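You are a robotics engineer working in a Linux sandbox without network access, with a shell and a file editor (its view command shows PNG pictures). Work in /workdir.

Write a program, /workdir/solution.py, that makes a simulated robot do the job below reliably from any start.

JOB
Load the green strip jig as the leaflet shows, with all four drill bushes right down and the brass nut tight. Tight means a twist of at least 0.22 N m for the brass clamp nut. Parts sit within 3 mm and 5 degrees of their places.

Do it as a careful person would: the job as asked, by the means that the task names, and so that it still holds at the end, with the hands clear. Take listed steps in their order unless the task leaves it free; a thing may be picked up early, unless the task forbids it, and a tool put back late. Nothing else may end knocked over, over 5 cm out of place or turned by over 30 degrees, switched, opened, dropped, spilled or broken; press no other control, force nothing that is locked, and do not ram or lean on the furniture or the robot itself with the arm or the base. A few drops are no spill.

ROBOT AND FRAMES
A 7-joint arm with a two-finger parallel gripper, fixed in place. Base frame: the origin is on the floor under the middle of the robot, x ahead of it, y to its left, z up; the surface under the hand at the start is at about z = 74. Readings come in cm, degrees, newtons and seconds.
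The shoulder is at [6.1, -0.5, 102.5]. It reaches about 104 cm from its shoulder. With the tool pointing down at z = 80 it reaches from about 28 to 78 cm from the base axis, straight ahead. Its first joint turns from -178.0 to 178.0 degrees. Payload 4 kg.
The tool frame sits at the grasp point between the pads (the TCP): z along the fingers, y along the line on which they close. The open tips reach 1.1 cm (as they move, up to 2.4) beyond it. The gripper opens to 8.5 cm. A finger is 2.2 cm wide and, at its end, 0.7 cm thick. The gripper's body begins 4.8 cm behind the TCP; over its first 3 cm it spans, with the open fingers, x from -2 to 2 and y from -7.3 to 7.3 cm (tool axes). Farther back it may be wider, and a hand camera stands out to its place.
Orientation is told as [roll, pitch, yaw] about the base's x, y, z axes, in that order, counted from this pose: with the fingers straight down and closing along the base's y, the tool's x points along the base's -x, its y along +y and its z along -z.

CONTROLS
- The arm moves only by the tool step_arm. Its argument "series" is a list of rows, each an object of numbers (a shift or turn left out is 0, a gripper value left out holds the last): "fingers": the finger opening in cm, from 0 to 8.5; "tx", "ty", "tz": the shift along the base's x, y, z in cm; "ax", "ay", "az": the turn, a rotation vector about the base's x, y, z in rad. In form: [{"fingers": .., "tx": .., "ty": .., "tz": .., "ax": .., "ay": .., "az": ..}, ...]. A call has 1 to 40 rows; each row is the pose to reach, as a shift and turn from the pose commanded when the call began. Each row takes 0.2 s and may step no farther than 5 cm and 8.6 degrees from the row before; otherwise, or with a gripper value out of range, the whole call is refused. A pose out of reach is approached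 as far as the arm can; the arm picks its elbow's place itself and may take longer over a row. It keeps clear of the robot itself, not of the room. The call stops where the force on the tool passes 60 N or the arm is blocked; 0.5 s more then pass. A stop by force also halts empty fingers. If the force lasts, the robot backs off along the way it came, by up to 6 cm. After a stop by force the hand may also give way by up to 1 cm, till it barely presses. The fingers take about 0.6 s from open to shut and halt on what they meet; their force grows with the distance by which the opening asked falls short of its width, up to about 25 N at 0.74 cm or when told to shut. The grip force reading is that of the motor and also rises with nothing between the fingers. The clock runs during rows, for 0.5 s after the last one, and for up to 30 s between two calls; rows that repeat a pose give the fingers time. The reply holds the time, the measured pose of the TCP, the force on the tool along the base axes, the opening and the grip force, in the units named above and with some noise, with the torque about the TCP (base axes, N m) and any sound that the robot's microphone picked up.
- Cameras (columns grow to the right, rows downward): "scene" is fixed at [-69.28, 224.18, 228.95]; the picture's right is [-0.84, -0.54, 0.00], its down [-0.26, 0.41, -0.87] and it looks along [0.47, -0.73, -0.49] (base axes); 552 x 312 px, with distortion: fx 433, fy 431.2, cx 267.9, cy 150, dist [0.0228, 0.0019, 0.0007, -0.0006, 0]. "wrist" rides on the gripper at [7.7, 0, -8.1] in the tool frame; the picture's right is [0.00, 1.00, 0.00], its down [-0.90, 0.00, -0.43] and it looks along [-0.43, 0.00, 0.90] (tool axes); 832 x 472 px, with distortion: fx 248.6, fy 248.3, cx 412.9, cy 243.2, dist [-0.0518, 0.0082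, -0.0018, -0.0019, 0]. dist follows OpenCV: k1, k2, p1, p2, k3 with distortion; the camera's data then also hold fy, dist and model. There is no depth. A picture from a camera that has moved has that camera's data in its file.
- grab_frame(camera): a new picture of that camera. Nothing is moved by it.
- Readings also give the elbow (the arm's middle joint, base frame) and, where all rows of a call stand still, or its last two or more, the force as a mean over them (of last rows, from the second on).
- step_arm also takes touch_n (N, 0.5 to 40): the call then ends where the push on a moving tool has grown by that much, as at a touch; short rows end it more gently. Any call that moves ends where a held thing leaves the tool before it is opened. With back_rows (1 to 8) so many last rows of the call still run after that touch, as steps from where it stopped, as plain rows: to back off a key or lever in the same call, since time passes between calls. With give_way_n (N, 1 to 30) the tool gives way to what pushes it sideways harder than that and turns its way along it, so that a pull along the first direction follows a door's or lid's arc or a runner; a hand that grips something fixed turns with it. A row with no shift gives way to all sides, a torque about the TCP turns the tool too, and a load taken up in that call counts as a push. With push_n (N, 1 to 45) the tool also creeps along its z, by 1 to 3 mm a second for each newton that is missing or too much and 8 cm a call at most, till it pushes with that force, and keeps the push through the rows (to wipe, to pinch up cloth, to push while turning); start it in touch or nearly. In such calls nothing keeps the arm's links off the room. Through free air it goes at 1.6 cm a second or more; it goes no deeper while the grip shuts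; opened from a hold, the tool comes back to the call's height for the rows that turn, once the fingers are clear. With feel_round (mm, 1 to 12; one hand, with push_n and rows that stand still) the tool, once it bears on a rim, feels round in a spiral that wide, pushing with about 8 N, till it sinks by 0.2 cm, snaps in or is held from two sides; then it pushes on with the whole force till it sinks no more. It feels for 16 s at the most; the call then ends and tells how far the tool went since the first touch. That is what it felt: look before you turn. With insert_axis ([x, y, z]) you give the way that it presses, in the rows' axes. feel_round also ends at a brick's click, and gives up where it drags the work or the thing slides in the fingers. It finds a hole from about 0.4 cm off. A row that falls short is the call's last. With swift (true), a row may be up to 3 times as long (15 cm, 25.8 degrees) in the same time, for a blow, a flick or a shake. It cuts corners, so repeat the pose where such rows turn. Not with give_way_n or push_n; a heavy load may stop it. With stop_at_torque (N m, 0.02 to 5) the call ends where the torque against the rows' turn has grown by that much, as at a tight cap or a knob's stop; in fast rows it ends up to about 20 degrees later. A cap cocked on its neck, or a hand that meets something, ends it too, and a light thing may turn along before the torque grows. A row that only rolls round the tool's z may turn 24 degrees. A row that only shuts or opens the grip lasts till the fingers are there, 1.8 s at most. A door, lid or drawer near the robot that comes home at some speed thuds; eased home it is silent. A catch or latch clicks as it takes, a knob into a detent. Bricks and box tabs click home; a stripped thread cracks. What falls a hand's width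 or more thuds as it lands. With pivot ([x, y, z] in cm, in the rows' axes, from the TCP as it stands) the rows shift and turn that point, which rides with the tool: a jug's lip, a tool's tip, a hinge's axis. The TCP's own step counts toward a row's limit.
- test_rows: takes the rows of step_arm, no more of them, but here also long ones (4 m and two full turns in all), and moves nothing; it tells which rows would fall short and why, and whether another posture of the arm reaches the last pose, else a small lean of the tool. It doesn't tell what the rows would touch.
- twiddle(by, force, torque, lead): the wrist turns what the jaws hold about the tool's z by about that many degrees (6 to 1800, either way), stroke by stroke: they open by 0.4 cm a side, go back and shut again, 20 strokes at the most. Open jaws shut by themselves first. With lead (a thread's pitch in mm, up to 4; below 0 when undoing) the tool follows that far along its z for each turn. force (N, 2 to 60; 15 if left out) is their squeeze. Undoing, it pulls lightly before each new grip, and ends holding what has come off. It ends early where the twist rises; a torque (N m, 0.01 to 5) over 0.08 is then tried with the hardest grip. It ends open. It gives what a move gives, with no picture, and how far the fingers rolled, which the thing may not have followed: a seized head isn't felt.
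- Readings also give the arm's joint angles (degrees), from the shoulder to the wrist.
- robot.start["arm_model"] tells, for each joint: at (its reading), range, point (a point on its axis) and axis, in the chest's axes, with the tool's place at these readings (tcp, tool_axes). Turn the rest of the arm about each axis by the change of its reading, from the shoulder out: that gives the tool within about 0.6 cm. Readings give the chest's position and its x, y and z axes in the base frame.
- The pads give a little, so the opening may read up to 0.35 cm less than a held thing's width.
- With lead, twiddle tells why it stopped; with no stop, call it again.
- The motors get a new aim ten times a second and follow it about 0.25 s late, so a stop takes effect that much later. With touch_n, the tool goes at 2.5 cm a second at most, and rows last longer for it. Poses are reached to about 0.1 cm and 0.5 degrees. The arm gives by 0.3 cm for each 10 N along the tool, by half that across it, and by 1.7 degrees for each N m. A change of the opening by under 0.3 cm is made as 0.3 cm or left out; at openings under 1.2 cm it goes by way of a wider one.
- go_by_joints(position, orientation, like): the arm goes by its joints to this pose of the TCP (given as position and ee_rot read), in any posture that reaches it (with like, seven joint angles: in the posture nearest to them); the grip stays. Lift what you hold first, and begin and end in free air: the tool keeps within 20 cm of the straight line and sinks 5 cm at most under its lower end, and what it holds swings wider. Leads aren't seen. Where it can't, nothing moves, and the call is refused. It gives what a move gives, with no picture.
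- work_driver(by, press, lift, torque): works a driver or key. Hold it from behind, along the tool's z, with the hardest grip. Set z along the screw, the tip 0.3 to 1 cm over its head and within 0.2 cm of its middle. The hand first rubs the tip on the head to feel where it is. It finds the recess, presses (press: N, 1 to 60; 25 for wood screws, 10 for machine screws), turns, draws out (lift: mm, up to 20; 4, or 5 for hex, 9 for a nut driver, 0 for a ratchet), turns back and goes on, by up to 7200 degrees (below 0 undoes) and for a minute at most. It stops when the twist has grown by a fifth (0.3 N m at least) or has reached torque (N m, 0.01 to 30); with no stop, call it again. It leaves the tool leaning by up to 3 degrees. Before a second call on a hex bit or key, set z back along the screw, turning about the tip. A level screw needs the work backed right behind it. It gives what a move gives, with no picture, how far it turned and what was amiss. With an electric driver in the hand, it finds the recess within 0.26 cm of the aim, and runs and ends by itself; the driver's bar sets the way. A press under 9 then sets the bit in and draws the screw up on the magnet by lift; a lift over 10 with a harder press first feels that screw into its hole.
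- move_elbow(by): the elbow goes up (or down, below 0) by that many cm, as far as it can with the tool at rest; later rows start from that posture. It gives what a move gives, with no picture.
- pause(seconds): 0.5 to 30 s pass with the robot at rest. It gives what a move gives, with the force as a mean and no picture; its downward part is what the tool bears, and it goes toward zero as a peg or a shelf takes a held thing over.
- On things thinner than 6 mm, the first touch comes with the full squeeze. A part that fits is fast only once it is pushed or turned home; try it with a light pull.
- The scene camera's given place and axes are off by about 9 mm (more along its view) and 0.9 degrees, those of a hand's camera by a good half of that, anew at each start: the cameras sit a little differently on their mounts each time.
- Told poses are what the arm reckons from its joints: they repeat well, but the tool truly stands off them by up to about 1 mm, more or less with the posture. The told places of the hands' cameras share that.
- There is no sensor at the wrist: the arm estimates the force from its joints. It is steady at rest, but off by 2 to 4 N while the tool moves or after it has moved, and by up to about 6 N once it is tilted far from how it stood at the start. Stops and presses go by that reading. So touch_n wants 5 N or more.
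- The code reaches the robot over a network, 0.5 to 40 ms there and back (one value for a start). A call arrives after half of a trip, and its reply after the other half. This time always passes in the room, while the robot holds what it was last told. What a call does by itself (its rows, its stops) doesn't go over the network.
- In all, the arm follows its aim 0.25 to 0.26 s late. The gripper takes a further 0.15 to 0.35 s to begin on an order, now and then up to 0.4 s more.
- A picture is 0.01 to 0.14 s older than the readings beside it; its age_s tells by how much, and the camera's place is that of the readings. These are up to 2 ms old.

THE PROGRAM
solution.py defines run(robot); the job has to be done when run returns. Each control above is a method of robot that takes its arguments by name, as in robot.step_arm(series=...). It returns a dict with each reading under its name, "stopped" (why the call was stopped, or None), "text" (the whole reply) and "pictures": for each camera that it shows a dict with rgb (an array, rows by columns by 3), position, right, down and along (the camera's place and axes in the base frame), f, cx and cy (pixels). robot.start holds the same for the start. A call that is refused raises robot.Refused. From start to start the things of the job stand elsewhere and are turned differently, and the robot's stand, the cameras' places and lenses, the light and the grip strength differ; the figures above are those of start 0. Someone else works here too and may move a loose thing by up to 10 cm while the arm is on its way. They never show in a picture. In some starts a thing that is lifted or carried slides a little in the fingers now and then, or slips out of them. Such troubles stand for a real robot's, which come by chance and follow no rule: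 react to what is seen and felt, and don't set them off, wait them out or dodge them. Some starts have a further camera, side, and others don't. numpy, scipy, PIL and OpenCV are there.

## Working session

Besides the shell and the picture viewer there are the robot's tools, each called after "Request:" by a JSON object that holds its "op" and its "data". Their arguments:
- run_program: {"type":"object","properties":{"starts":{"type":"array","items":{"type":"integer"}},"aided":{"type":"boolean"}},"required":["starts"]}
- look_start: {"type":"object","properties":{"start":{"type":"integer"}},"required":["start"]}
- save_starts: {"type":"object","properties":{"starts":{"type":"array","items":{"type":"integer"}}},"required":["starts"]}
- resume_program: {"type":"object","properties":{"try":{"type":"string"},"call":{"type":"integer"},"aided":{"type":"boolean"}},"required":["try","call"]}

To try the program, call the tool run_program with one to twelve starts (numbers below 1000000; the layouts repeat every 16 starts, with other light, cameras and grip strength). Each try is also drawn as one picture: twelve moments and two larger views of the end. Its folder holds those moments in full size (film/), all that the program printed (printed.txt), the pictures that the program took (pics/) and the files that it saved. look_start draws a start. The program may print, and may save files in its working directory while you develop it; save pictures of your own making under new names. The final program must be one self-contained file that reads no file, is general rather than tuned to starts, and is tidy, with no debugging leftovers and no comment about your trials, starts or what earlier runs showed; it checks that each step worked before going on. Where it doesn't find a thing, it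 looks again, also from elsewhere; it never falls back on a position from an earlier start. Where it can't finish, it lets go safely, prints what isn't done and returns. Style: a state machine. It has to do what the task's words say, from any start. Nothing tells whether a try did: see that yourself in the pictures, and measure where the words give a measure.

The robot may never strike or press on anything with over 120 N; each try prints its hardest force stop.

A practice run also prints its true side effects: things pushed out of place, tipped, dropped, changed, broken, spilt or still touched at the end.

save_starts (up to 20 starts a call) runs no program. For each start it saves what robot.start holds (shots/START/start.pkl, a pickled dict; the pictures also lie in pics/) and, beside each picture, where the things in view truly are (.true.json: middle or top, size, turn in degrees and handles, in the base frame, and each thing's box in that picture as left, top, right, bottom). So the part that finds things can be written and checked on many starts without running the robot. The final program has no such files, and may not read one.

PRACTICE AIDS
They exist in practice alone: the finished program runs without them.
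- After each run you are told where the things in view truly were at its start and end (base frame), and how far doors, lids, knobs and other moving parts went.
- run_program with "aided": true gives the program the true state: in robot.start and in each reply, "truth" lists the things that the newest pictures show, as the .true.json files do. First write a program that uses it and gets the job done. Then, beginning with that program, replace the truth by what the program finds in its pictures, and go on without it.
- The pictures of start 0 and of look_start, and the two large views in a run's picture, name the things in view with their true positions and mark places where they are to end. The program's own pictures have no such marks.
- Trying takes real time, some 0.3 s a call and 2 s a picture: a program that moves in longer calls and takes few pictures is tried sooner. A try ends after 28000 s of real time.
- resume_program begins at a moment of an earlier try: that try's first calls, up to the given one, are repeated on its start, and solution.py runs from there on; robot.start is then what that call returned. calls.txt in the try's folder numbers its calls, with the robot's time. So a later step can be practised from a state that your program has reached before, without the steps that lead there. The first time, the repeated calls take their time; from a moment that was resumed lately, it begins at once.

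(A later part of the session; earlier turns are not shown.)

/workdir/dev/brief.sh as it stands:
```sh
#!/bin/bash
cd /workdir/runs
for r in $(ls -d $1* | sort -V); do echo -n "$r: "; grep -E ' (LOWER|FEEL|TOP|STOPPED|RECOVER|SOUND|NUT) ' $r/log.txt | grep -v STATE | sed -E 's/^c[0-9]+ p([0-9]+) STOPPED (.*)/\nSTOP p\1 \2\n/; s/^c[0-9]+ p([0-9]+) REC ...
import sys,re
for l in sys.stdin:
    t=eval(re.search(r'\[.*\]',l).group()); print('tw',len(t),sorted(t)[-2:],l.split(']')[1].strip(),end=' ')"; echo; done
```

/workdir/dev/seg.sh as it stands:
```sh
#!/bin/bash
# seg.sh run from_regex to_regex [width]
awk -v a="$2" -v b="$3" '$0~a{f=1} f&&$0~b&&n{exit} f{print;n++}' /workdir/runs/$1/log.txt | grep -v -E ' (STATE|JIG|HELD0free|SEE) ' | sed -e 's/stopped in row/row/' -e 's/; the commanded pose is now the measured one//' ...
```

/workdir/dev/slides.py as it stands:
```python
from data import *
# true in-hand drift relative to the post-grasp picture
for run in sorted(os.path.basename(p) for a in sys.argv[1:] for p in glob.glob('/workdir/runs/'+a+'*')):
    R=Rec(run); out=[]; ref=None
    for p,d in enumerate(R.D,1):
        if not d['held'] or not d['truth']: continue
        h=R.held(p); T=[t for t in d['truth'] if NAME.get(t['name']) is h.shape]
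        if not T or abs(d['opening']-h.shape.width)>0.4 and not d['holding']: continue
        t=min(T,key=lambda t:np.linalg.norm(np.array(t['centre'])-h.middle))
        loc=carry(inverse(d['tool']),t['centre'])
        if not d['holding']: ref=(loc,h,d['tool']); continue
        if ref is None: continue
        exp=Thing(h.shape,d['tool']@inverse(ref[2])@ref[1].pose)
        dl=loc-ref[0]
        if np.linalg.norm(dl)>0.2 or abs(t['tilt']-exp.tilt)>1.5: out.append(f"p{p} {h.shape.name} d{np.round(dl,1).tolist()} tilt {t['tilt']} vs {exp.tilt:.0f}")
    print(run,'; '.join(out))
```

Request:
{"op": "run_program", "data": {"starts": [7,8,9,10,11,12,13,14,15,16,22,34], "aided": true}}

```text
start 7: the program ran to its end; ended at 744 s after 305 calls; force stops 0; side effects: none; picture: runs/013_start7/film.png
truly, at the start (base frame, cm): steel wear strip middle [49.3, -50.5, 74.6], turned 6.0 degrees; blue bush plate middle [66.3, -60.4, 74.7], turned -172.0 degrees; large drill bush middle [10.1, -66.2, 75.9], turned -179.0 degrees; large drill bush middle [17.0, -74.0, 75.3], turned 22.0 degrees; small drill bush middle [7.4, -60.1, 75.3], turned -122.0 degrees; small drill bush middle [4.3, -54.6, 75.3], turned 19.0 degrees; clamp collar middle [19.7, -54.5, 74.7], turned -146.0 degrees; brass clamp nut middle [4.7, -38.7, 74.9], turned 30.0 degrees; drill bush block middle [4.7, -66.4, 74.9], turned -179.0 degrees
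truly, at the end (base frame, cm): steel wear strip middle [35.0, -61.0, 76.6], turned 0.0 degrees; blue bush plate middle [35.0, -61.0, 77.9], turned 180.0 degrees; large drill bush middle [28.8, -61.0, 78.5], turned -105.0 degrees; large drill bush middle [41.2, -61.0, 78.5], turned 97.0 degrees; small drill bush middle [38.3, -61.0, 78.5], turned -46.0 degrees; small drill bush middle [31.7, -61.0, 78.5], turned 94.0 degrees; clamp collar middle [35.0, -61.0, 79.3], turned -145.0 degrees; brass clamp nut middle [35.0, -61.0, 80.9], turned 83.0 degrees; leaflet middle [48.1, -78.2, 87.3], turned -180.0 degrees; drill bush block middle [4.7, -66.4, 74.9], turned -179.0 degrees
State.DONE
521s cpu38 305c 57p CHOOSE1x2 RAKE1x1 SEARCH1x1 CHOOSE6x3 AIM6x3 TAKE6x2 RECOVER6x1 SEARCH6x2 SCREW8x3

start 8: the program ran to its end; ended at 775 s after 313 calls; force stops 0; side effects: none; picture: runs/013_start8/film.png
truly, at the start (base frame, cm): steel wear strip middle [45.7, 41.8, 74.6], turned 160.0 degrees; blue bush plate middle [71.1, 31.5, 74.7], turned -109.0 degrees; large drill bush middle [68.7, 6.0, 75.3], turned 102.0 degrees; large drill bush middle [67.2, -8.2, 75.9], turned -93.0 degrees; small drill bush middle [63.3, -3.4, 74.9], turned 91.0 degrees; small drill bush middle [78.6, -11.3, 75.3], turned -99.0 degrees; clamp collar middle [57.8, -7.3, 74.7], turned 70.0 degrees; brass clamp nut middle [49.2, -10.0, 74.9], turned 116.0 degrees; drill bush block middle [67.1, -10.0, 74.9], turned -93.0 degrees
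truly, at the end (base frame, cm): steel wear strip middle [61.0, 15.0, 76.6], turned 90.0 degrees; blue bush plate middle [61.0, 15.0, 77.9], turned -90.0 degrees; large drill bush middle [61.0, 8.8, 78.5], turned 164.0 degrees; large drill bush middle [61.0, 21.2, 78.5], turned 0.0 degrees; small drill bush middle [61.0, 18.3, 78.5], turned -104.0 degrees; small drill bush middle [61.0, 11.7, 78.5], turned -130.0 degrees; clamp collar middle [61.1, 15.0, 79.3], turned 161.0 degrees; brass clamp nut middle [61.0, 15.0, 80.9], turned -177.0 degrees; drill bush block middle [67.1, -10.0, 74.9], turned -93.0 degrees; leaflet middle [92.0, 11.0, 87.3], turned -91.0 degrees
State.DONE
519s cpu40 313c 56p BRING2x2 CHOOSE5x3 AIM5x3 TAKE5x3 BRING5x3 LOWER5x3 RELEASE5x3 SEARCH5x2 SCREW8x3

start 9: the program ran to its end; ended at 702 s after 253 calls; force stops 0; side effects: none; picture: runs/013_start9/film.png
truly, at the start (base frame, cm): steel wear strip middle [46.2, 1.4, 74.6], turned 67.0 degrees; blue bush plate middle [62.6, 41.7, 74.7], turned -75.0 degrees; large drill bush middle [69.4, -8.3, 75.3], turned -52.0 degrees; large drill bush middle [53.2, -13.8, 75.3], turned -129.0 degrees; small drill bush middle [62.7, -11.7, 75.3], turned 130.0 degrees; small drill bush middle [58.5, -16.9, 75.3], turned 93.0 degrees; clamp collar middle [69.2, 7.6, 74.7], turned 18.0 degrees; brass clamp nut middle [49.9, -25.4, 74.9], turned 155.0 degrees
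truly, at the end (base frame, cm): steel wear strip middle [61.0, 4.9, 76.6], turned 90.0 degrees; blue bush plate middle [61.0, 5.0, 77.9], turned -90.0 degrees; large drill bush middle [61.0, 11.2, 78.5], turned 37.0 degrees; large drill bush middle [61.0, -1.2, 78.5], turned -174.0 degrees; small drill bush middle [61.0, 8.3, 78.5], turned 135.0 degrees; small drill bush middle [61.0, 1.7, 78.5], turned 168.0 degrees; clamp collar middle [61.1, 5.0, 79.3], turned 94.0 degrees; brass clamp nut middle [61.0, 5.0, 80.9], turned -107.0 degrees; leaflet middle [87.8, 5.7, 87.3], turned -74.0 degrees; drill bush block middle [66.0, -22.0, 74.9], turned -90.0 degrees
State.DONE
515s cpu33 253c 41p SCREW8x3

start 10: the program ran to its end; ended at 698 s after 276 calls; force stops 0; side effects: none; picture: runs/013_start10/film.png
truly, at the start (base frame, cm): steel wear strip middle [57.0, 32.0, 74.6], turned 63.0 degrees; blue bush plate middle [70.6, 7.3, 74.7], turned 72.0 degrees; large drill bush middle [76.5, -8.2, 75.3], turned 106.0 degrees; large drill bush middle [56.9, -15.9, 75.3], turned -111.0 degrees; small drill bush middle [65.5, -17.5, 75.9], turned -86.0 degrees; small drill bush middle [60.8, -31.7, 75.3], turned -168.0 degrees; clamp collar middle [50.0, 10.0, 74.7], turned -163.0 degrees; brass clamp nut middle [57.9, -8.1, 74.9], turned -92.0 degrees; drill bush block middle [65.4, -15.5, 74.9], turned -86.0 degrees
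truly, at the end (base frame, cm): steel wear strip middle [61.0, 10.0, 76.6], turned 90.0 degrees; blue bush plate middle [61.0, 9.9, 77.9], turned 90.0 degrees; large drill bush middle [61.0, 16.1, 78.5], turned 121.0 degrees; large drill bush middle [61.0, 3.8, 78.5], turned -6.0 degrees; small drill bush middle [61.0, 13.2, 78.5], turned 15.0 degrees; small drill bush middle [61.0, 6.6, 78.5], turned -48.0 degrees; clamp collar middle [61.0, 10.0, 79.3], turned -90.0 degrees; brass clamp nut middle [61.0, 10.0, 80.9], turned -53.0 degrees; drill bush block middle [65.4, -15.5, 74.9], turned -86.0 degrees; leaflet middle [91.9, 10.4, 87.3], turned -96.0 degrees
State.DONE
492s cpu35 276c 41p SCREW8x3

start 11: the program ran to its end; ended at 726 s after 293 calls; force stops 0; side effects: none; picture: runs/013_start11/film.png
truly, at the start (base frame, cm): steel wear strip middle [56.4, 52.6, 74.6], turned -70.0 degrees; blue bush plate middle [49.6, 27.8, 74.7], turned 100.0 degrees; large drill bush middle [58.9, 3.4, 75.3], turned -143.0 degrees; large drill bush middle [70.0, -5.9, 75.3], turned 99.0 degrees; small drill bush middle [76.3, -3.9, 74.9], turned -67.0 degrees; small drill bush middle [60.7, -2.4, 75.3], turned 135.0 degrees; clamp collar middle [47.6, 12.1, 74.7], turned -85.0 degrees; brass clamp nut middle [43.5, -8.0, 74.9], turned -40.0 degrees
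truly, at the end (base frame, cm): steel wear strip middle [66.0, 20.0, 76.6], turned -90.0 degrees; blue bush plate middle [66.0, 20.0, 77.9], turned 90.0 degrees; large drill bush middle [66.1, 13.8, 78.5], turned -83.0 degrees; large drill bush middle [66.1, 26.2, 78.5], turned 129.0 degrees; small drill bush middle [66.1, 23.3, 78.5], turned 45.0 degrees; small drill bush middle [66.1, 16.6, 78.5], turned 180.0 degrees; clamp collar middle [66.1, 20.0, 79.3], turned -40.0 degrees; brass clamp nut middle [66.0, 20.0, 80.9], turned 29.0 degrees; leaflet middle [85.7, 32.8, 87.3], turned -75.0 degrees; drill bush block middle [79.7, -1.0, 74.9], turned -64.0 degrees
State.DONE
513s cpu37 293c 48p CHOOSE5x2 AIM5x2 TAKE5x2 BRING5x2 LOWER5x2 RELEASE5x2 SEARCH5x1 SCREW8x3

start 12: the program ran to its end; ended at 707 s after 267 calls; force stops 0; side effects: none; picture: runs/013_start12/film.png
truly, at the start (base frame, cm): steel wear strip middle [55.7, 43.9, 74.6], turned -7.0 degrees; blue bush plate middle [71.8, 36.8, 74.7], turned -89.0 degrees; large drill bush middle [60.1, 6.4, 75.3], turned 100.0 degrees; large drill bush middle [70.2, 8.0, 75.9], turned -107.0 degrees; small drill bush middle [73.9, -6.1, 75.3], turned -71.0 degrees; small drill bush middle [57.4, -12.4, 75.3], turned 16.0 degrees; clamp collar middle [71.3, -11.6, 74.7], turned -8.0 degrees; brass clamp nut middle [48.4, -9.8, 74.9], turned 174.0 degrees; drill bush block middle [69.6, 6.3, 74.9], turned -107.0 degrees
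truly, at the end (base frame, cm): steel wear strip middle [61.0, 24.9, 76.6], turned -90.0 degrees; blue bush plate middle [61.0, 25.0, 77.9], turned -90.0 degrees; large drill bush middle [61.0, 18.8, 78.5], turned 161.0 degrees; large drill bush middle [61.0, 31.2, 78.5], turned -45.0 degrees; small drill bush middle [61.0, 28.3, 78.5], turned 34.0 degrees; small drill bush middle [61.0, 21.7, 78.5], turned 106.0 degrees; clamp collar middle [61.0, 25.0, 79.3], turned 83.0 degrees; brass clamp nut middle [61.0, 25.0, 80.9], turned -114.0 degrees; drill bush block middle [69.6, 6.3, 74.9], turned -107.0 degrees; leaflet middle [90.5, 17.6, 87.3], turned -98.0 degrees
State.DONE
484s cpu36 267c 46p CHOOSE0x2 AIM0x2 SEARCH0x1 SCREW8x3

start 13: the program did not end by itself; ended at 60 s after 35 calls; force stops 0; side effects: none; picture: runs/013_start13/film.png
truly, at the start (base frame, cm): steel wear strip middle [39.1, 37.7, 74.6], turned 101.0 degrees; blue bush plate middle [62.4, 64.9, 74.7], turned -153.0 degrees; large drill bush middle [71.9, 20.0, 75.3], turned -16.0 degrees; large drill bush middle [65.2, 9.3, 75.3], turned -51.0 degrees; small drill bush middle [56.7, 7.6, 75.9], turned -93.0 degrees; small drill bush middle [74.8, -1.6, 75.3], turned -177.0 degrees; clamp collar middle [39.0, 23.9, 74.7], turned -99.0 degrees; brass clamp nut middle [58.8, -6.6, 74.9], turned -21.0 degrees
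truly, at the end (base frame, cm): steel wear strip middle [39.1, 37.7, 74.6], turned 101.0 degrees; blue bush plate middle [62.4, 64.9, 74.7], turned -153.0 degrees; large drill bush middle [71.9, 20.0, 75.3], turned -16.0 degrees; large drill bush middle [65.2, 9.3, 75.3], turned -51.0 degrees; small drill bush middle [56.7, 7.6, 75.9], turned -93.0 degrees; small drill bush middle [74.8, -1.6, 75.3], turned -177.0 degrees; clamp collar middle [39.0, 23.9, 74.7], turned -99.0 degrees; brass clamp nut middle [58.8, -6.6, 74.9], turned -21.0 degrees; leaflet middle [86.1, 22.7, 87.3], turned -89.0 degrees; drill bush block middle [56.8, 9.6, 74.9], turned -93.0 degrees

start 14: the program ran to its end; ended at 710 s after 275 calls; force stops 0; side effects: none; picture: runs/013_start14/film.png
truly, at the start (base frame, cm): steel wear strip middle [40.0, 22.4, 74.6], turned 101.0 degrees; blue bush plate middle [79.2, 21.5, 74.7], turned -98.0 degrees; large drill bush middle [75.2, -0.9, 75.3], turned 52.0 degrees; large drill bush middle [59.2, -6.4, 75.9], turned -115.0 degrees; small drill bush middle [70.7, -20.3, 75.3], turned 142.0 degrees; small drill bush middle [84.2, -10.4, 75.3], turned -157.0 degrees; clamp collar middle [79.0, 6.2, 74.7], turned 86.0 degrees; brass clamp nut middle [58.0, -21.2, 74.9], turned -149.0 degrees
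truly, at the end (base frame, cm): steel wear strip middle [66.0, 15.0, 76.6], turned 90.0 degrees; blue bush plate middle [66.0, 15.0, 77.9], turned -90.0 degrees; large drill bush middle [66.0, 8.8, 78.5], turned 101.0 degrees; large drill bush middle [66.1, 21.2, 78.5], turned -60.0 degrees; small drill bush middle [66.0, 11.6, 78.5], turned -142.0 degrees; small drill bush middle [66.1, 18.2, 78.5], turned -68.0 degrees; clamp collar middle [66.1, 15.0, 79.3], turned 162.0 degrees; brass clamp nut middle [66.0, 15.0, 80.9], turned -68.0 degrees; drill bush block middle [58.4, -8.0, 74.9], turned -115.0 degrees; leaflet middle [94.6, 20.6, 87.3], turned -91.0 degrees
State.DONE
490s cpu37 275c 47p CHOOSE2x2 AIM2x2 TAKE2x2 RECOVER2x1 SEARCH2x1 SCREW8x3

start 15: the program ran to its end; ended at 755 s after 291 calls; force stops 0; side effects: none; picture: runs/013_start15/film.png
truly, at the start (base frame, cm): steel wear strip middle [56.1, 40.5, 74.6], turned 5.0 degrees; blue bush plate middle [41.1, 18.9, 74.7], turned -42.0 degrees; large drill bush middle [72.2, 3.2, 75.3], turned 22.0 degrees; large drill bush middle [71.3, -8.2, 75.9], turned -83.0 degrees; small drill bush middle [53.1, -10.7, 75.3], turned 105.0 degrees; small drill bush middle [64.6, -24.4, 75.3], turned 106.0 degrees; clamp collar middle [51.6, -1.6, 74.7], turned -12.0 degrees; brass clamp nut middle [47.8, -27.8, 74.9], turned 20.0 degrees
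truly, at the end (base frame, cm): steel wear strip middle [61.0, 10.0, 76.6], turned -90.0 degrees; blue bush plate middle [61.0, 10.0, 77.9], turned -90.0 degrees; large drill bush middle [61.0, 16.2, 78.5], turned 97.0 degrees; large drill bush middle [61.0, 3.8, 78.5], turned -45.0 degrees; small drill bush middle [60.9, 6.6, 78.5], turned 179.0 degrees; small drill bush middle [61.0, 13.3, 78.5], turned -150.0 degrees; clamp collar middle [61.0, 10.0, 79.3], turned 78.0 degrees; brass clamp nut middle [61.0, 10.0, 80.9], turned 121.0 degrees; drill bush block middle [71.5, -9.9, 74.9], turned -83.0 degrees; leaflet middle [89.8, 3.1, 87.3], turned -82.0 degrees
State.DONE
557s cpu36 291c 46p CHOOSE5x2 AIM5x2 TAKE5x2 RECOVER5x1 SEARCH5x1 SCREW8x3

start 16: the program ran to its end; ended at 748 s after 278 calls; force stops 0; side effects: none; picture: runs/013_start16/film.png
truly, at the start (base frame, cm): steel wear strip middle [54.3, 31.0, 74.6], turned 28.0 degrees; blue bush plate middle [74.4, 45.5, 74.7], turned 19.0 degrees; large drill bush middle [56.0, -1.7, 75.3], turned -137.0 degrees; large drill bush middle [71.0, -15.2, 75.9], turned -90.0 degrees; small drill bush middle [65.3, -20.1, 75.3], turned -15.0 degrees; small drill bush middle [62.7, -28.0, 75.3], turned 170.0 degrees; clamp collar middle [80.5, -20.3, 74.7], turned 169.0 degrees; brass clamp nut middle [48.2, -20.0, 74.9], turned 122.0 degrees
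truly, at the end (base frame, cm): steel wear strip middle [66.0, 10.0, 76.6], turned 90.0 degrees; blue bush plate middle [66.0, 10.0, 77.9], turned -90.0 degrees; large drill bush middle [66.0, 3.8, 78.5], turned -47.0 degrees; large drill bush middle [66.0, 16.2, 78.5], turned 0.0 degrees; small drill bush middle [66.0, 6.7, 78.5], turned 90.0 degrees; small drill bush middle [66.0, 13.3, 78.5], turned -85.0 degrees; clamp collar middle [66.0, 9.9, 79.3], turned -101.0 degrees; brass clamp nut middle [66.0, 10.0, 80.9], turned -156.0 degrees; leaflet middle [90.6, 11.8, 87.3], turned -99.0 degrees; drill bush block middle [71.0, -17.0, 74.9], turned -90.0 degrees
State.DONE
539s cpu31 278c 41p SCREW8x3

start 22: the program ran to its end; ended at 712 s after 258 calls; force stops 0; side effects: none; picture: runs/013_start22/film.png
truly, at the start (base frame, cm): steel wear strip middle [67.2, 49.2, 74.6], turned 43.0 degrees; blue bush plate middle [54.6, 34.7, 74.7], turned -157.0 degrees; large drill bush middle [56.4, 1.8, 75.3], turned -162.0 degrees; large drill bush middle [62.1, -11.0, 75.3], turned -30.0 degrees; small drill bush middle [72.3, -14.5, 75.9], turned -90.0 degrees; small drill bush middle [78.0, -15.1, 75.3], turned 83.0 degrees; clamp collar middle [75.2, -1.4, 74.7], turned 132.0 degrees; brass clamp nut middle [56.0, -13.2, 74.9], turned 38.0 degrees
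truly, at the end (base frame, cm): steel wear strip middle [66.0, 15.0, 76.6], turned 90.0 degrees; blue bush plate middle [66.0, 15.0, 77.9], turned -90.0 degrees; large drill bush middle [66.0, 8.8, 78.5], turned -117.0 degrees; large drill bush middle [66.0, 21.2, 78.5], turned 60.0 degrees; small drill bush middle [66.0, 11.7, 78.5], turned 0.0 degrees; small drill bush middle [66.0, 18.3, 78.5], turned 173.0 degrees; clamp collar middle [66.0, 15.0, 79.3], turned 163.0 degrees; brass clamp nut middle [66.0, 15.0, 80.9], turned 80.0 degrees; leaflet middle [91.0, 15.5, 87.3], turned -93.0 degrees; drill bush block middle [72.3, -12.5, 74.9], turned -90.0 degrees
State.DONE
530s cpu32 258c 41p SCREW8x3

start 34: the program ran to its end; ended at 703 s after 372 calls; force stops 0; side effects: none; picture: runs/013_start34/film.png
truly, at the start (base frame, cm): steel wear strip middle [41.8, 29.3, 74.6], turned 164.0 degrees; blue bush plate middle [57.0, 57.5, 74.7], turned -29.0 degrees; large drill bush middle [72.8, 7.4, 75.3], turned 135.0 degrees; large drill bush middle [58.4, -9.6, 75.3], turned -62.0 degrees; small drill bush middle [66.4, -6.5, 75.9], turned 115.0 degrees; small drill bush middle [75.9, -7.5, 75.3], turned 74.0 degrees; clamp collar middle [72.4, 12.3, 74.7], turned 174.0 degrees; brass clamp nut middle [52.9, -3.2, 74.9], turned 116.0 degrees
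truly, at the end (base frame, cm): steel wear strip middle [61.0, 20.0, 76.6], turned 90.0 degrees; blue bush plate middle [61.0, 19.9, 77.9], turned -90.0 degrees; large drill bush middle [61.0, 26.1, 78.6], turned 180.0 degrees; large drill bush middle [61.0, 13.8, 78.6], turned -1.0 degrees; small drill bush middle [61.0, 16.6, 78.6], turned -5.0 degrees; small drill bush middle [84.5, -5.4, 75.3], turned 133.0 degrees; clamp collar middle [72.4, 12.3, 74.7], turned 174.0 degrees; brass clamp nut middle [52.9, -3.2, 74.9], turned 116.0 degrees; drill bush block middle [66.8, -8.4, 74.9], turned -83.0 degrees; leaflet middle [90.2, 21.8, 87.3], turned -84.0 degrees; tallow tin middle [97.6, -28.1, 76.7], turned -88.0 degrees
State.CHOOSE
568s cpu111 372c 132p CHOOSE1x2 RAKE1x1 SEARCH1x1 CHOOSE4x6 AIM4x4 SEARCH4x5 TAKE4x3 BRING4x3 RECOVER4x1 SURVEY4x3 LOWER4x2 RELEASE4x2 CHOOSE5x10 SEARCH5x9
```

```bash
cd /workdir/dev; ./brief.sh 013; python3 slides.py 013 2>&1 | cut -c1-400; echo; ls ../runs/013_start13; cat ../runs/013_start13/printed.txt | tail; tail -3 ../runs/013_start13/log.txt | cut -c1-200; tail -2 ../runs/013_start13/calls.txt
```

```text
013_start7: L0.26 T-0.07 L1.33 L-0.12 T-0.06 . . L0.21 T-0.01 L0.28 T-0.02  STOP p41 row 8: the held thing left the tool REC(p41) . L0.12 T0.01 N6.55 N6.12 N6.03 
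013_start8: L-0.1 T-0.17 L0.09 T-0.2 L0.0 T-0.12 L0.01 T-0.11 L0.06 T-0.12 L-0.02 L0.02 L0.31 T-0.12 L0.07 T-0.18 L0.09 T-0.13 N6.39 N5.99 N5.91 tw 10 [0.53, 0.54] 35.60 
013_start9: L0.14 T-0.01 . L0.18 T0.08 . . . . . N6.60 N6.17 N6.11 tw 2 [0.47, 0.48] 42.90 
013_start10: L0.33 T-0.05 . . . L0.11 T0.02 L0.1 T-0.0 . . N6.56 N6.14 N6.06 tw 24 [0.35, 0.44] 26.50 
013_start11: L0.13 T0.08 L0.07 T0.11 L0.09 T0.14 L0.05 T0.13 L0.12 T0.12 L-0.07 L1.22 L0.17 T0.09 L2.69 . L0.14 T0.13 N6.69 N6.27 N6.19 tw 14 [0.37, 0.44] 28.10 
013_start12: L-0.12 T-0.13 L-0.14 T-0.11 . L0.12 T-0.06 L-0.12 T-0.07 . L0.04 T-0.13 L0.11 T-0.09 N6.46 N6.05 N5.96 tw 2 [0.38, 0.39] 39.10 
013_start13: 
013_start14: . L2.22 .  STOP p24 row 6: the held thing left the tool REC(p24) . . . L1.07 . . L0.1 T-0.03 N6.54 N6.12 N6.05 tw 2 [0.39, 0.49] 38.90 
013_start15: L-0.15 T-0.16 L-0.04 T-0.16 L0.1 T-0.11 L0.01 T-0.11 L0.04 T-0.1 REC(p32) L0.28 T-0.12 L0.24 T-0.14 L0.06 T-0.1 N6.42 N6.03 N5.94 tw 24 [0.28, 0.31] 20.30 
013_start16: L0.1 T-0.1 L0.59 . L0.97 . . . . L-0.08 T-0.12 . N6.52 N6.09 N6.02 tw 24 [0.3, 0.39] 26.50 
013_start22: L-0.03 T-0.18 L0.01 T-0.16 . L-0.09 T-0.12 L-0.05 T-0.12 L1.1 L1.09 F-0.03 L-0.03 T-0.12 L-0.0 T-0.18 . N6.42 N6.02 N5.93 tw 3 [0.37, 0.41] 37.30 
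013_start34: L-0.09 T-0.17 L-0.03 T-0.16 L0.05 T-0.11 L0.01 T-0.12  STOP p40 row 9: the held thing left the tool REC(p40) L-0.06 L0.14 T-0.1 
013_start10 p34 small bush d[-0.0, -0.2, 0.0] tilt 0 vs 0
013_start11 p34 small bush d[-0.2, -0.0, -0.1] tilt 1 vs 0
013_start12 
Traceback (most recent call last):
  File "/workdir/dev/slides.py", line 4, in <module>
    R=Rec(run); out=[]; ref=None
  File "/workdir/dev/data.py", line 62, in __init__
    s.run=run; s.D=pickle.load(open(f'/workdir/runs/{run}/shots.pkl','rb')); s.mount=s.D[-1]['mount']; s.files=sorted(glob.glob(f'/workdir/runs/{run}/pics/*_wrist.png'),key=lambda f:int(os.path.basename(f).split('_')[0]))[-len(s.D):]
                               ~~~~^^^^^^^^^^^^^^^^^^^^^^^^^^^^^^^^^^^^^^^
FileNotFoundError: [Errno 2] No such file or directory: '/workdir/runs/013_start13/shots.pkl'

calls.txt
film
film.png
log.txt
moves.txt
pics
printed.txt
solution.py
c0 p0 STATE [ORIENT 0] 0
c10 p4 ORIENT 74.32 <jig [60.79, 35.02, 78.12] y89.9 t0.0 s0.49> <leaflet [83.29, 22.72, 87.6] y0.9 t29.0 s0.58>
c10 p4 STATE [SURVEY 0] 0
34 60.2 s step_arm
35 60.3 s grab_frame<string>:1: SyntaxWarning: list indices must be integers or slices, not tuple; perhaps you missed a comma?
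Traceback (most recent call last):
  File "<string>", line 4, in <module>
    t=eval(re.search(r'\[.*\]',l).group()); print('tw',len(t),sorted(t)[-2:],l.split(']')[1].strip(),end=' ')
  File "<string>", line 1, in <module>
TypeError: list indices must be integers or slices, not tuple
```

```bash
cd /workdir/dev; ./seg.sh 013_start34 'CHOOSE 4' 'CHOOSE 5. 2' 1000 | sed -E 's/<(bush block|collar|brass nut|leaflet|jig)[^>]*> ?//g; s/time: .*//' | cut -c1-230
```

```text
c136 p33 GRIP <small bush [75.8, -7.31, 75.36] y-0.0 t0.0 s0.52> [70.18, -5.96, 78.09, 50.94, 0.0] 3.76 0.24 True
c139 p34 AIM False <small bush [75.8, -7.31, 75.36] y-0.0 t0.0 s0.52> [0.0, 0.0, 0.0][0.0, 0.0, 0.0]
c147 p38 LOOKED [<small bush [66.36, -6.37, 75.96] y-83.4 t0.0 s0.55> <small bush [84.43, -5.27, 75.36] y179.9 t180.0 s0.49>]
c147 p38 GRIP <small bush [66.36, -6.37, 75.96] y-83.4 t0.0 s0.55> [60.69, -6.01, 78.69, 57.64, 0.0] 3.76 0.24 True
c150 p39 AIM True <small bush [66.38, -6.36, 75.96] y-83.3 t0.0 s0.55> [0.02, 0.01, 0.0][0.0, 0.0, 0.0]
c152 p39 DOWN False [-0.07, -0.02, -0.03][0.1, 0.2, 0.1]
c154 p39 SHUT 2.00 32.60 [-0.40 1.40 0.00] [0.04, 0.06, 0.01][-0.2, -0.3, -0.3]
c155 p40 HELD0 <small bush [66.43, -6.33, 75.96] y-128.3 t0.0 s0.43> [-0.01, 0.0, 0.01][0.4, 0.0, -0.3]
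c157 p40 STOPPED row 9: the held thing left the tool
c157 p40 RECOVER 0.00 True 
c167 p44 LOOKED [<small bush [84.43, -5.27, 75.36] y179.9 t180.0 s0.49> ]
c192 p56 SURVEY 74.05 [<steel strip [60.92, 20.04, 76.65] y90.0 t0.0 s0.00> <blue plate [60.92, 20.04, 77.95] y90.0 t0.0 s0.00> <large bush [60.92, 13.85, 78.55] y-90.0 t0.0 s0.00> <large bush [60.91, 26.25, 78.55] y-90.0 t0.0 s0.
c200 p60 LOOKED [<small bush [84.43, -5.26, 75.35] y180.0 t180.0 s0.45>]
c225 p72 SURVEY 74.05 [<steel strip [60.92, 20.04, 76.65] y90.0 t0.0 s0.00> <blue plate [60.92, 20.04, 77.95] y90.0 t0.0 s0.00> <large bush [60.92, 13.85, 78.55] y-90.0 t0.0 s0.00> <large bush [60.91, 26.25, 78.55] y-90.0 t0.0 s0.
c233 p76 LOOKED [<small bush [84.46, -5.26, 75.35] y179.9 t180.0 s0.55>]
c258 p88 SURVEY 74.05 [<steel strip [60.92, 20.04, 76.65] y90.0 t0.0 s0.00> <blue plate [60.92, 20.04, 77.95] y90.0 t0.0 s0.00> <large bush [60.92, 13.85, 78.55] y-90.0 t0.0 s0.00> <large bush [60.91, 26.25, 78.55] y-90.0 t0.0 s0.
c258 p88 GRIP <small bush [41.99, -47.94, 75.03] y155.3 t90.0 s0.42> [58.93, -53.61, 76.96, -151.06, -24.0] 3.76 5.42 False
c262 p89 AIM True <small bush [42.13, -47.9, 75.03] y157.1 t90.0 s0.42> [0.15, 0.08, 0.0][0.0, 0.0, 1.8]
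c264 p89 DOWN False [0.02, 0.06, 0.06][0.1, -0.2, -0.4]
c266 p89 SHUT 1.96 33.10 [0.90 1.70 1.80] [0.05, -0.06, -0.01][-0.1, 0.3, 0.0]
c267 p90 HELD0 <small bush [42.17, -47.92, 75.03] y156.6 t90.0 s0.45> [0.01, -0.03, -0.02][1.0, -0.2, 2.7]
c270 p91 HELD1 0.47 [0.07, 0.0, -0.03][-0.0, 0.0, 0.0] 0.77 1.96 [-0.04 0.00 -0.13]
c273 p91 LOWER row 11[0.0, -0.03, -0.06][-0.1, -0.0, 0.3] [-1.20 1.00 1.90] [-0.08 -0.02 0.11] 1.96
c279 p93 LOOKED [<small bush [84.46, -5.23, 75.35] y179.9 t180.0 s0.44> <small bush [54.53, -13.91, 75.35] y-0.1 t0.0 s0.49>]
c279 p93 GRIP <small bush [54.53, -13.91, 75.35] y-0.1 t0.0 s0.49> [50.47, -15.98, 78.08, 15.91, 0.0] 3.76 0.24 True
c282 p94 AIM True <small bush [54.59, -13.93, 75.35] y-0.1 t0.0 s0.49> [0.07, -0.01, 0.0][0.0, 0.0, -0.0]
c284 p94 DOWN False [-0.02, -0.05, 0.01][-0.0, -0.3, -0.0]
c286 p94 SHUT 2.00 32.60 [0.20 -1.10 1.30] [0.03, 0.04, -0.06][0.2, 0.1, 0.1]
c287 p95 HELD0 <small bush [54.58, -13.88, 75.35] y179.9 t0.0 s0.42> [-0.04, -0.0, -0.06][-0.2, 0.1, 0.1]
c290 p96 HELD1 0.37 [0.0, -0.0, -0.06][0.0, -0.0, -0.0] 0.70 2.00 [-0.15 -0.13 -0.07]
c293 p96 LOWER row 18[0.03, 0.01, 0.14][-0.1, -0.3, -0.1] [1.20 0.60 2.30] [-0.20 0.30 -0.07] 2.00
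c299 p96 TOP True [-0.02, 0.0, -0.1][0.1, 0.1, -0.0] [-0.60 -1.70 3.30] 1.16
c308 p100 LOOKED [<small bush [84.46, -5.27, 75.35] y179.9 t180.0 s0.47>]
c316 p104 LOOKED [<small bush [84.43, -5.27, 75.35] y179.9 t180.0 s0.50>]
```

View /workdir/dev/v.png

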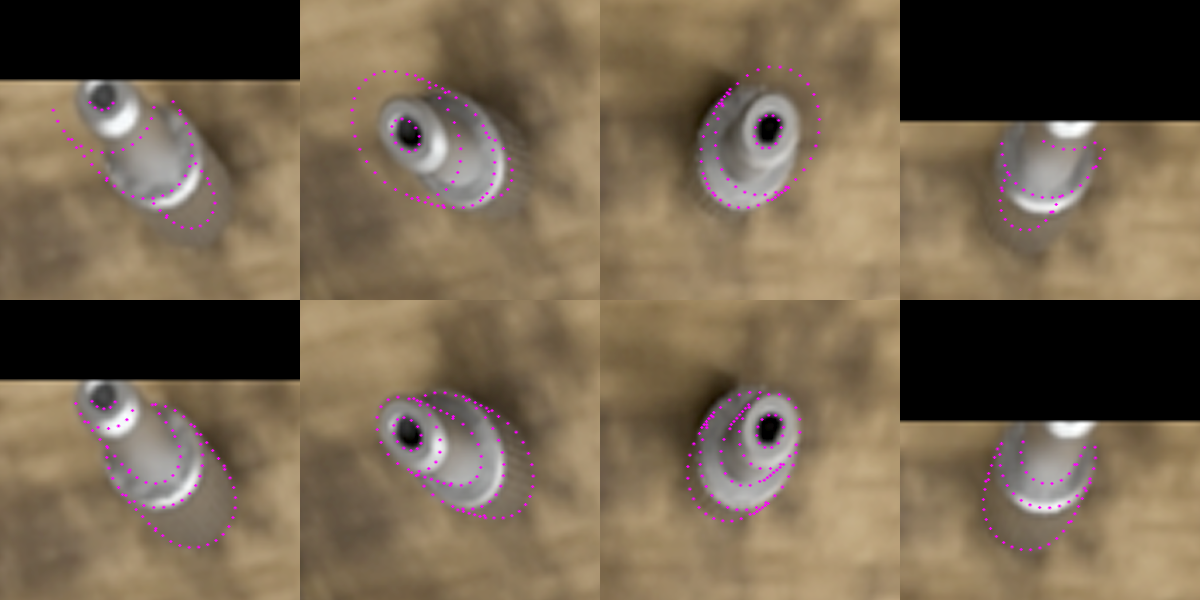

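```bash
cd /workdir; ls; ls dev dev/src; wc -l dev/src/*; cat dev/build.sh; cat dev/src/00_head.py dev/src/10_geometry.py dev/src/20_things.py
```

```text
dev
pics
runs
shots
solution.py
start0
dev:
R.pkl
a.log
b.log
base.py
brief.sh
build.sh
cal.pkl
cal1.py
cal2.py
cam.py
data.py
debug.py
ed.py
jigs.pkl
leaf.pkl
m0.png
m004.npy
m1.png
m2.png
m3.png
meas.py
mont.py
obs004.pkl
scenes.pkl
seg.sh
sheet.py
slides.py
sol.py
src
survey_script.py
t1.py
t10.py
t11.py
t12.py
t13.py
t14.py
t2.log
t2.py
t3.py
t4.py
t5.py
t6.py
t7.py
t8.py
t9.py
t_cal.py
v.png
v2.png

dev/src:
00_head.py
10_geometry.py
20_things.py
30_pictures.py
40_finding.py
50_scene.py
60_arm.py
70_planning.py
80_job.py
   19 dev/src/00_head.py
  218 dev/src/10_geometry.py
   68 dev/src/20_things.py
  169 dev/src/30_pictures.py
  214 dev/src/40_finding.py
  103 dev/src/50_scene.py
  135 dev/src/60_arm.py
  173 dev/src/70_planning.py
  357 dev/src/80_job.py
 1456 total
#!/bin/bash
# build.sh [extra files...]  -> solution.py ; always dev/sol.py without extras
cd /workdir/dev; cat src/*.py > sol.py; cat src/*.py "$@" > ../solution.py
"""Load the green strip jig as its leaflet shows and tighten the brass nut.

Lengths are in cm, angles in degrees, forces in N and twists in N m.  A pose is
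a 4 x 4 matrix.  The frame of a thing has its origin in the middle of its foot,
x along its length and z up, as the thing sits in the loaded jig.
"""

import functools
import itertools
from collections import Counter
from dataclasses import dataclass
from enum import Enum, auto

import cv2
import numpy as np
from scipy import fft, ndimage
from scipy.optimize import least_squares
from scipy.spatial.transform import Rotation


# ---------------------------------------------------------------- geometry

UP = np.array([0.0, 0.0, 1.0])
BEVEL = 0.035    # how far inside a sharp rim the edge of a chamfered one is seen


def shift(x=0.0, y=0.0, z=0.0):
    pose = np.eye(4)
    pose[:3, 3] = x, y, z
    return pose


def turn(axis, degrees):
    pose = np.eye(4)
    pose[:3, :3] = Rotation.from_euler(axis, degrees, degrees=True).as_matrix()
    return pose


def nudge(step):
    """The pose made of a shift and a rotation vector (rad)."""
    pose = shift(*step[:3])
    pose[:3, :3] = Rotation.from_rotvec(step[3:6]).as_matrix()
    return pose


def inverse(pose):
    return np.linalg.inv(pose)


def carry(pose, points):
    return np.asarray(points, float) @ pose[:3, :3].T + pose[:3, 3]


def origin(pose):
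    return pose[:3, 3].copy()


def bearing(vector):
    return float(np.degrees(np.arctan2(vector[1], vector[0])))


def toward(degrees):
    return np.array([np.cos(np.radians(degrees)), np.sin(np.radians(degrees)), 0.0])


def wrap(degrees, period=360.0):
    return (degrees + period / 2) % period - period / 2


def angle_between(a, b):
    return float(np.degrees(np.arctan2(np.linalg.norm(np.cross(a, b)), np.dot(a, b))))


def spread(low, high, spacing, least=2):
    """The middles of equal pieces, about `spacing` long, of an interval."""
    count = max(least, int(round((high - low) / spacing)))
    return low + (np.arange(count) + 0.5) * (high - low) / count


def ring(x, y, radius, z, spacing):
    """Points on a level circle, each followed by its tangent."""
    a = spread(0, 2 * np.pi, spacing / radius, 12)
    cos, sin = np.cos(a), np.sin(a)
    return np.column_stack([x + radius * cos, y + radius * sin, z + 0 * a, -sin, cos, 0 * a])


@dataclass(frozen=True)
class Box:
    low: tuple
    high: tuple

    def edges(self, eye, spacing):
        """Points on the edges, each followed by its tangent."""
        rows = []
        for along in range(3):
            first, second = (along + 1) % 3, (along + 2) % 3
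            run = spread(self.low[along], self.high[along], spacing)
            for a, b in itertools.product((self.low, self.high), repeat=2):
                edge = np.zeros((len(run), 6))
                edge[:, along], edge[:, first], edge[:, second] = run, a[first], b[second]
                edge[:, 3 + along] = 1
                rows.append(edge)
        return np.vstack(rows)

    def crossing(self, points, rays, skin):
        """Where lines `points + t * rays` enter and leave, as values of t."""
        a = (np.add(self.low, skin) - points) / rays
        b = (np.subtract(self.high, skin) - points) / rays
        return np.minimum(a, b).max(1), np.maximum(a, b).min(1)

    def distance(self, points):
        over = np.maximum(np.subtract(self.low, points), np.subtract(points, self.high))
        return np.linalg.norm(np.maximum(over, 0), axis=-1) + np.minimum(over.max(-1), 0)

    def surface(self, spacing):
        runs = [np.linspace(a, b, int(np.ceil((b - a) / spacing)) + 1) for a, b in zip(self.low, self.high)]
        points = np.stack(np.meshgrid(*runs), -1).reshape(-1, 3)
        return points[self.distance(points) > -1e-6]


@dataclass(frozen=True)
class Rod:
    x: float
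    y: float
    radius: float
    bottom: float
    top: float

    def edges(self, eye, spacing):
        """Points on both rims and on the outline as seen from `eye`, with tangents."""
        rows = [ring(self.x, self.y, self.radius - BEVEL, z, spacing) for z in (self.bottom + BEVEL, self.top - BEVEL)]
        offset = eye[:2] - (self.x, self.y)
        if np.hypot(*offset) > 3 * self.radius:
            half = np.degrees(np.arccos(self.radius / np.hypot(*offset)))
            run = spread(self.bottom, self.top, spacing)
            for side in (-half, half):
                edge = np.zeros((len(run), 6))
                edge[:, :3] = (self.x, self.y, 0) + self.radius * toward(bearing(offset) + side)
                edge[:, 2], edge[:, 5] = run, 1
                rows.append(edge)
        return np.vstack(rows)

    def crossing(self, points, rays, skin):
        """Where lines `points + t * rays` enter and leave, as values of t."""
        offset, run = points[:, :2] - (self.x, self.y), rays[:, :2]
        square = (run * run).sum(1)
        middle = -(offset * run).sum(1) / square
        spare = middle ** 2 - ((offset * offset).sum(1) - (self.radius - skin) ** 2) / square
        half = np.sign(spare) * np.sqrt(np.abs(spare))
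        a, b = (self.bottom + skin - points[:, 2]) / rays[:, 2], (self.top - skin - points[:, 2]) / rays[:, 2]
        return np.maximum(middle - half, np.minimum(a, b)), np.minimum(middle + half, np.maximum(a, b))

    def distance(self, points):
        out = np.hypot(points[..., 0] - self.x, points[..., 1] - self.y) - self.radius
        over = np.maximum(self.bottom - points[..., 2], points[..., 2] - self.top)
        return np.hypot(np.maximum(out, 0), np.maximum(over, 0)) + np.minimum(np.maximum(out, over), 0)

    def surface(self, spacing):
        levels = np.linspace(self.bottom, self.top, int(np.ceil((self.top - self.bottom) / spacing)) + 1)
        rims = [ring(self.x, self.y, self.radius, z, spacing)[:, :3] for z in levels]
        return np.vstack(rims + [[self.x, self.y, self.bottom], [self.x, self.y, self.top]])


def slab(length, width, bottom, top):
    return Box((-length / 2, -width / 2, bottom), (length / 2, width / 2, top))


class Shape:
    """Boxes and rods, with through holes given as (x, diameter)."""

    def __init__(self, name, solids, holes=(), spacing=0.25):
        self.name, self.solids, self.holes, self.spacing = name, solids, holes, spacing
        self.surface = np.vstack([solid.surface(max(spacing, 0.4)) for solid in solids])
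        self.length, self.width, self.height = np.ptp(self.surface, axis=0)
        self.middle = (self.surface.min(0) + self.surface.max(0)) / 2
        self.radius = np.linalg.norm(self.surface - self.middle, axis=1).max()
        self.round = all(isinstance(solid, Rod) for solid in solids)
        self.rims = [ring(x, 0, diameter / 2, z, min(spacing, 0.25)) for x, diameter in holes for z in (0, self.height)]

    def hides(self, points, eye, skin=BEVEL + 0.01):
        """Which points lie behind the shape as seen from `eye` (all in its own frame)."""
        rays = eye - points
        rays[np.abs(rays) < 1e-9] = 1e-9
        hidden = np.zeros(len(points), bool)
        for solid in self.solids:
            enter, leave = solid.crossing(points, rays, skin)
            hidden |= (enter < leave) & (leave > 0) & (enter < 1)
        return hidden

    def outline(self, eye):
        """The edge points that can be seen from `eye`, and their tangents."""
        edges = np.vstack([solid.edges(eye, self.spacing) for solid in self.solids] + self.rims)
        edges = edges[~self.hides(edges[:, :3], eye)]
        return edges[:, :3], edges[:, 3:]

    def distance(self, points):
        return np.min([solid.distance(points) for solid in self.solids], axis=0)


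@dataclass(eq=False)
class Thing:
    """A shape at a pose; the score (0 to 1) tells how well pictures bore that out."""

    shape: Shape
    pose: np.ndarray
    score: float = 0.0

    @property
    def middle(self):
        return carry(self.pose, self.shape.middle)

    @property
    def axis(self):
        return self.pose[:3, 2]

    @property
    def tilt(self):
        return angle_between(self.axis, UP)

    @property
    def surface(self):
        return carry(self.pose, self.shape.surface)

    def distance(self, points):
        return self.shape.distance(carry(inverse(self.pose), points))

    def gap_to(self, other):
        return min(self.distance(other.surface).min(), other.distance(self.surface).min())

    def overlaps(self, other):
        apart = np.linalg.norm(self.middle - other.middle)
        return apart < 0.6 or (apart < self.shape.radius + other.shape.radius and self.gap_to(other) < -0.25)

    def hides(self, points, eye):
        back = inverse(self.pose)
        return self.shape.hides(carry(back, points), carry(back, eye))


# ---------------------------------------------------------------- the things of the job, and the hand

BOTH = (-1, 1)
STRIP = Shape("steel strip", [slab(15, 4, 0, 1.2)], [(0, 1.85)], 0.4)
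PLATE = Shape("blue plate", [slab(21.2, 4, 0, 1.4)],
              [(0, 1.15)] + [(s * x, d) for s in BOTH for x, d in ((3.3, 1.25), (6.2, 1.65), (9.2, 1.3))], 0.4)
LARGE = Shape("large bush", [Rod(0, 0, 1.2, 1.4, 2.6), Rod(0, 0, 0.8, 0, 1.4)], [(0, 1.0)], 0.2)
SMALL = Shape("small bush", [Rod(0, 0, 1.0, 1.4, 2.6), Rod(0, 0, 0.6, 0, 1.4)], [(0, 0.5)], 0.2)
COLLAR = Shape("collar", [Rod(0, 0, 1.4, 0, 1.4)], [(0, 1.12)], 0.2)
NUT = Shape("brass nut", [Rod(0, 0, 1.7, 0.6, 1.8), Rod(0, 0, 1.1, 0, 0.6)], [(0, 1.0)], 0.2)
BLOCK = Shape("bush block", [slab(15, 4.4, 0, 1.9)], [(-5.4, 1.7), (-1.8, 1.7), (1.8, 1.3), (5.4, 1.3)], 0.4)
JIG = Shape("jig", [slab(24.5, 8.7, 0, 2.0), Rod(0, 0, 0.5, 2.0, 7.6)]
            + [Rod(s * 9.2, 0, 0.6, 2.0, 5.8) for s in BOTH]
            + [Rod(s * 5.5, t * 2.45, 0.4, 2.0, 2.7) for s in BOTH for t in BOTH]
            + [Rod(s * 11.6, t * 3.63, 0.5, 2.0, 2.4) for s in BOTH for t in BOTH], spacing=0.4)
LEAFLET = Shape("leaflet", [slab(0.2, 42, 0, 29.7)], spacing=1.0)
LEAFLET_STAND = shift(z=0.3) @ turn("y", 29)
BLOCK_FLOOR = 0.6    # height of the bottom of the block's holes

# The tilts at which each part can come to rest.
RESTS = {STRIP: (0,), PLATE: (0,), LARGE: (0, 180, 90, 73), SMALL: (0, 180, 90, 73), COLLAR: (0, 90), NUT: (0, 180, 90)}


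@dataclass(frozen=True, eq=False)
class Seat:
    """A part's place along the jig, and the heights of its foot there and where it starts to go in."""

    shape: Shape
    along: float
    foot: float
    entry: float


# In the leaflet's order.  The nut drops over the stud's plain end to where the thread takes it.
SEATS = (Seat(STRIP, 0, 2.0, 7.6), Seat(PLATE, 0, 3.2, 7.6),
         Seat(LARGE, -6.2, 3.2, 4.6), Seat(LARGE, 6.2, 3.2, 4.6),
         Seat(SMALL, -3.3, 3.2, 4.6), Seat(SMALL, 3.3, 3.2, 4.6),
         Seat(COLLAR, 0, 4.6, 7.6), Seat(NUT, 0, 6.85, 7.6))
NUT_DOWN = 6.0       # height of the nut's foot when it bears on the collar
THREAD_LEAD = 0.15

FULL_OPENING = 8.5
PAD = 1.1            # half the width of a finger


def finger_tip(opening):
    """How far the finger tips reach beyond the TCP."""
    return np.sqrt(5.7 ** 2 - (opening / 2 - 0.5) ** 2) - 3.2


def finger_boxes(opening):
    """Pad, back, root, links and palm on both sides of the gripper, in the tool's frame."""
    tip, half = finger_tip(opening), opening / 2
    one = [(PAD, half, half + 0.75, tip - 3.75, tip),
           (0.8, half, half + 1.45, tip - 3.75, tip - 1.5),
           (1.35, half - 0.1, half + 2.0, tip - 5.2, tip - 3.75),
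           (2.0, half - 0.3, half + 3.05, -7.8, tip - 5.2),
           (2.0, 0.0, half + 3.05, -7.8, -4.8)]
    return [Box((-x, min(s * a, s * b), z0), (x, max(s * a, s * b), z1)) for x, a, b, z0, z1 in one for s in BOTH]


@functools.cache
def hand_shape(opening):
    """The fingers, the camera and the wrist, the last two drawn a little too large."""
    rest = [Box((3.0, -5.0, -12.0), (10.5, 5.0, -6.5)), Rod(0, 0, 4.8, -20.0, -7.8), Rod(0, 0, 6.0, -37.0, -20.0)]
    return Shape("hand", finger_boxes(opening) + rest, spacing=3.0)
```

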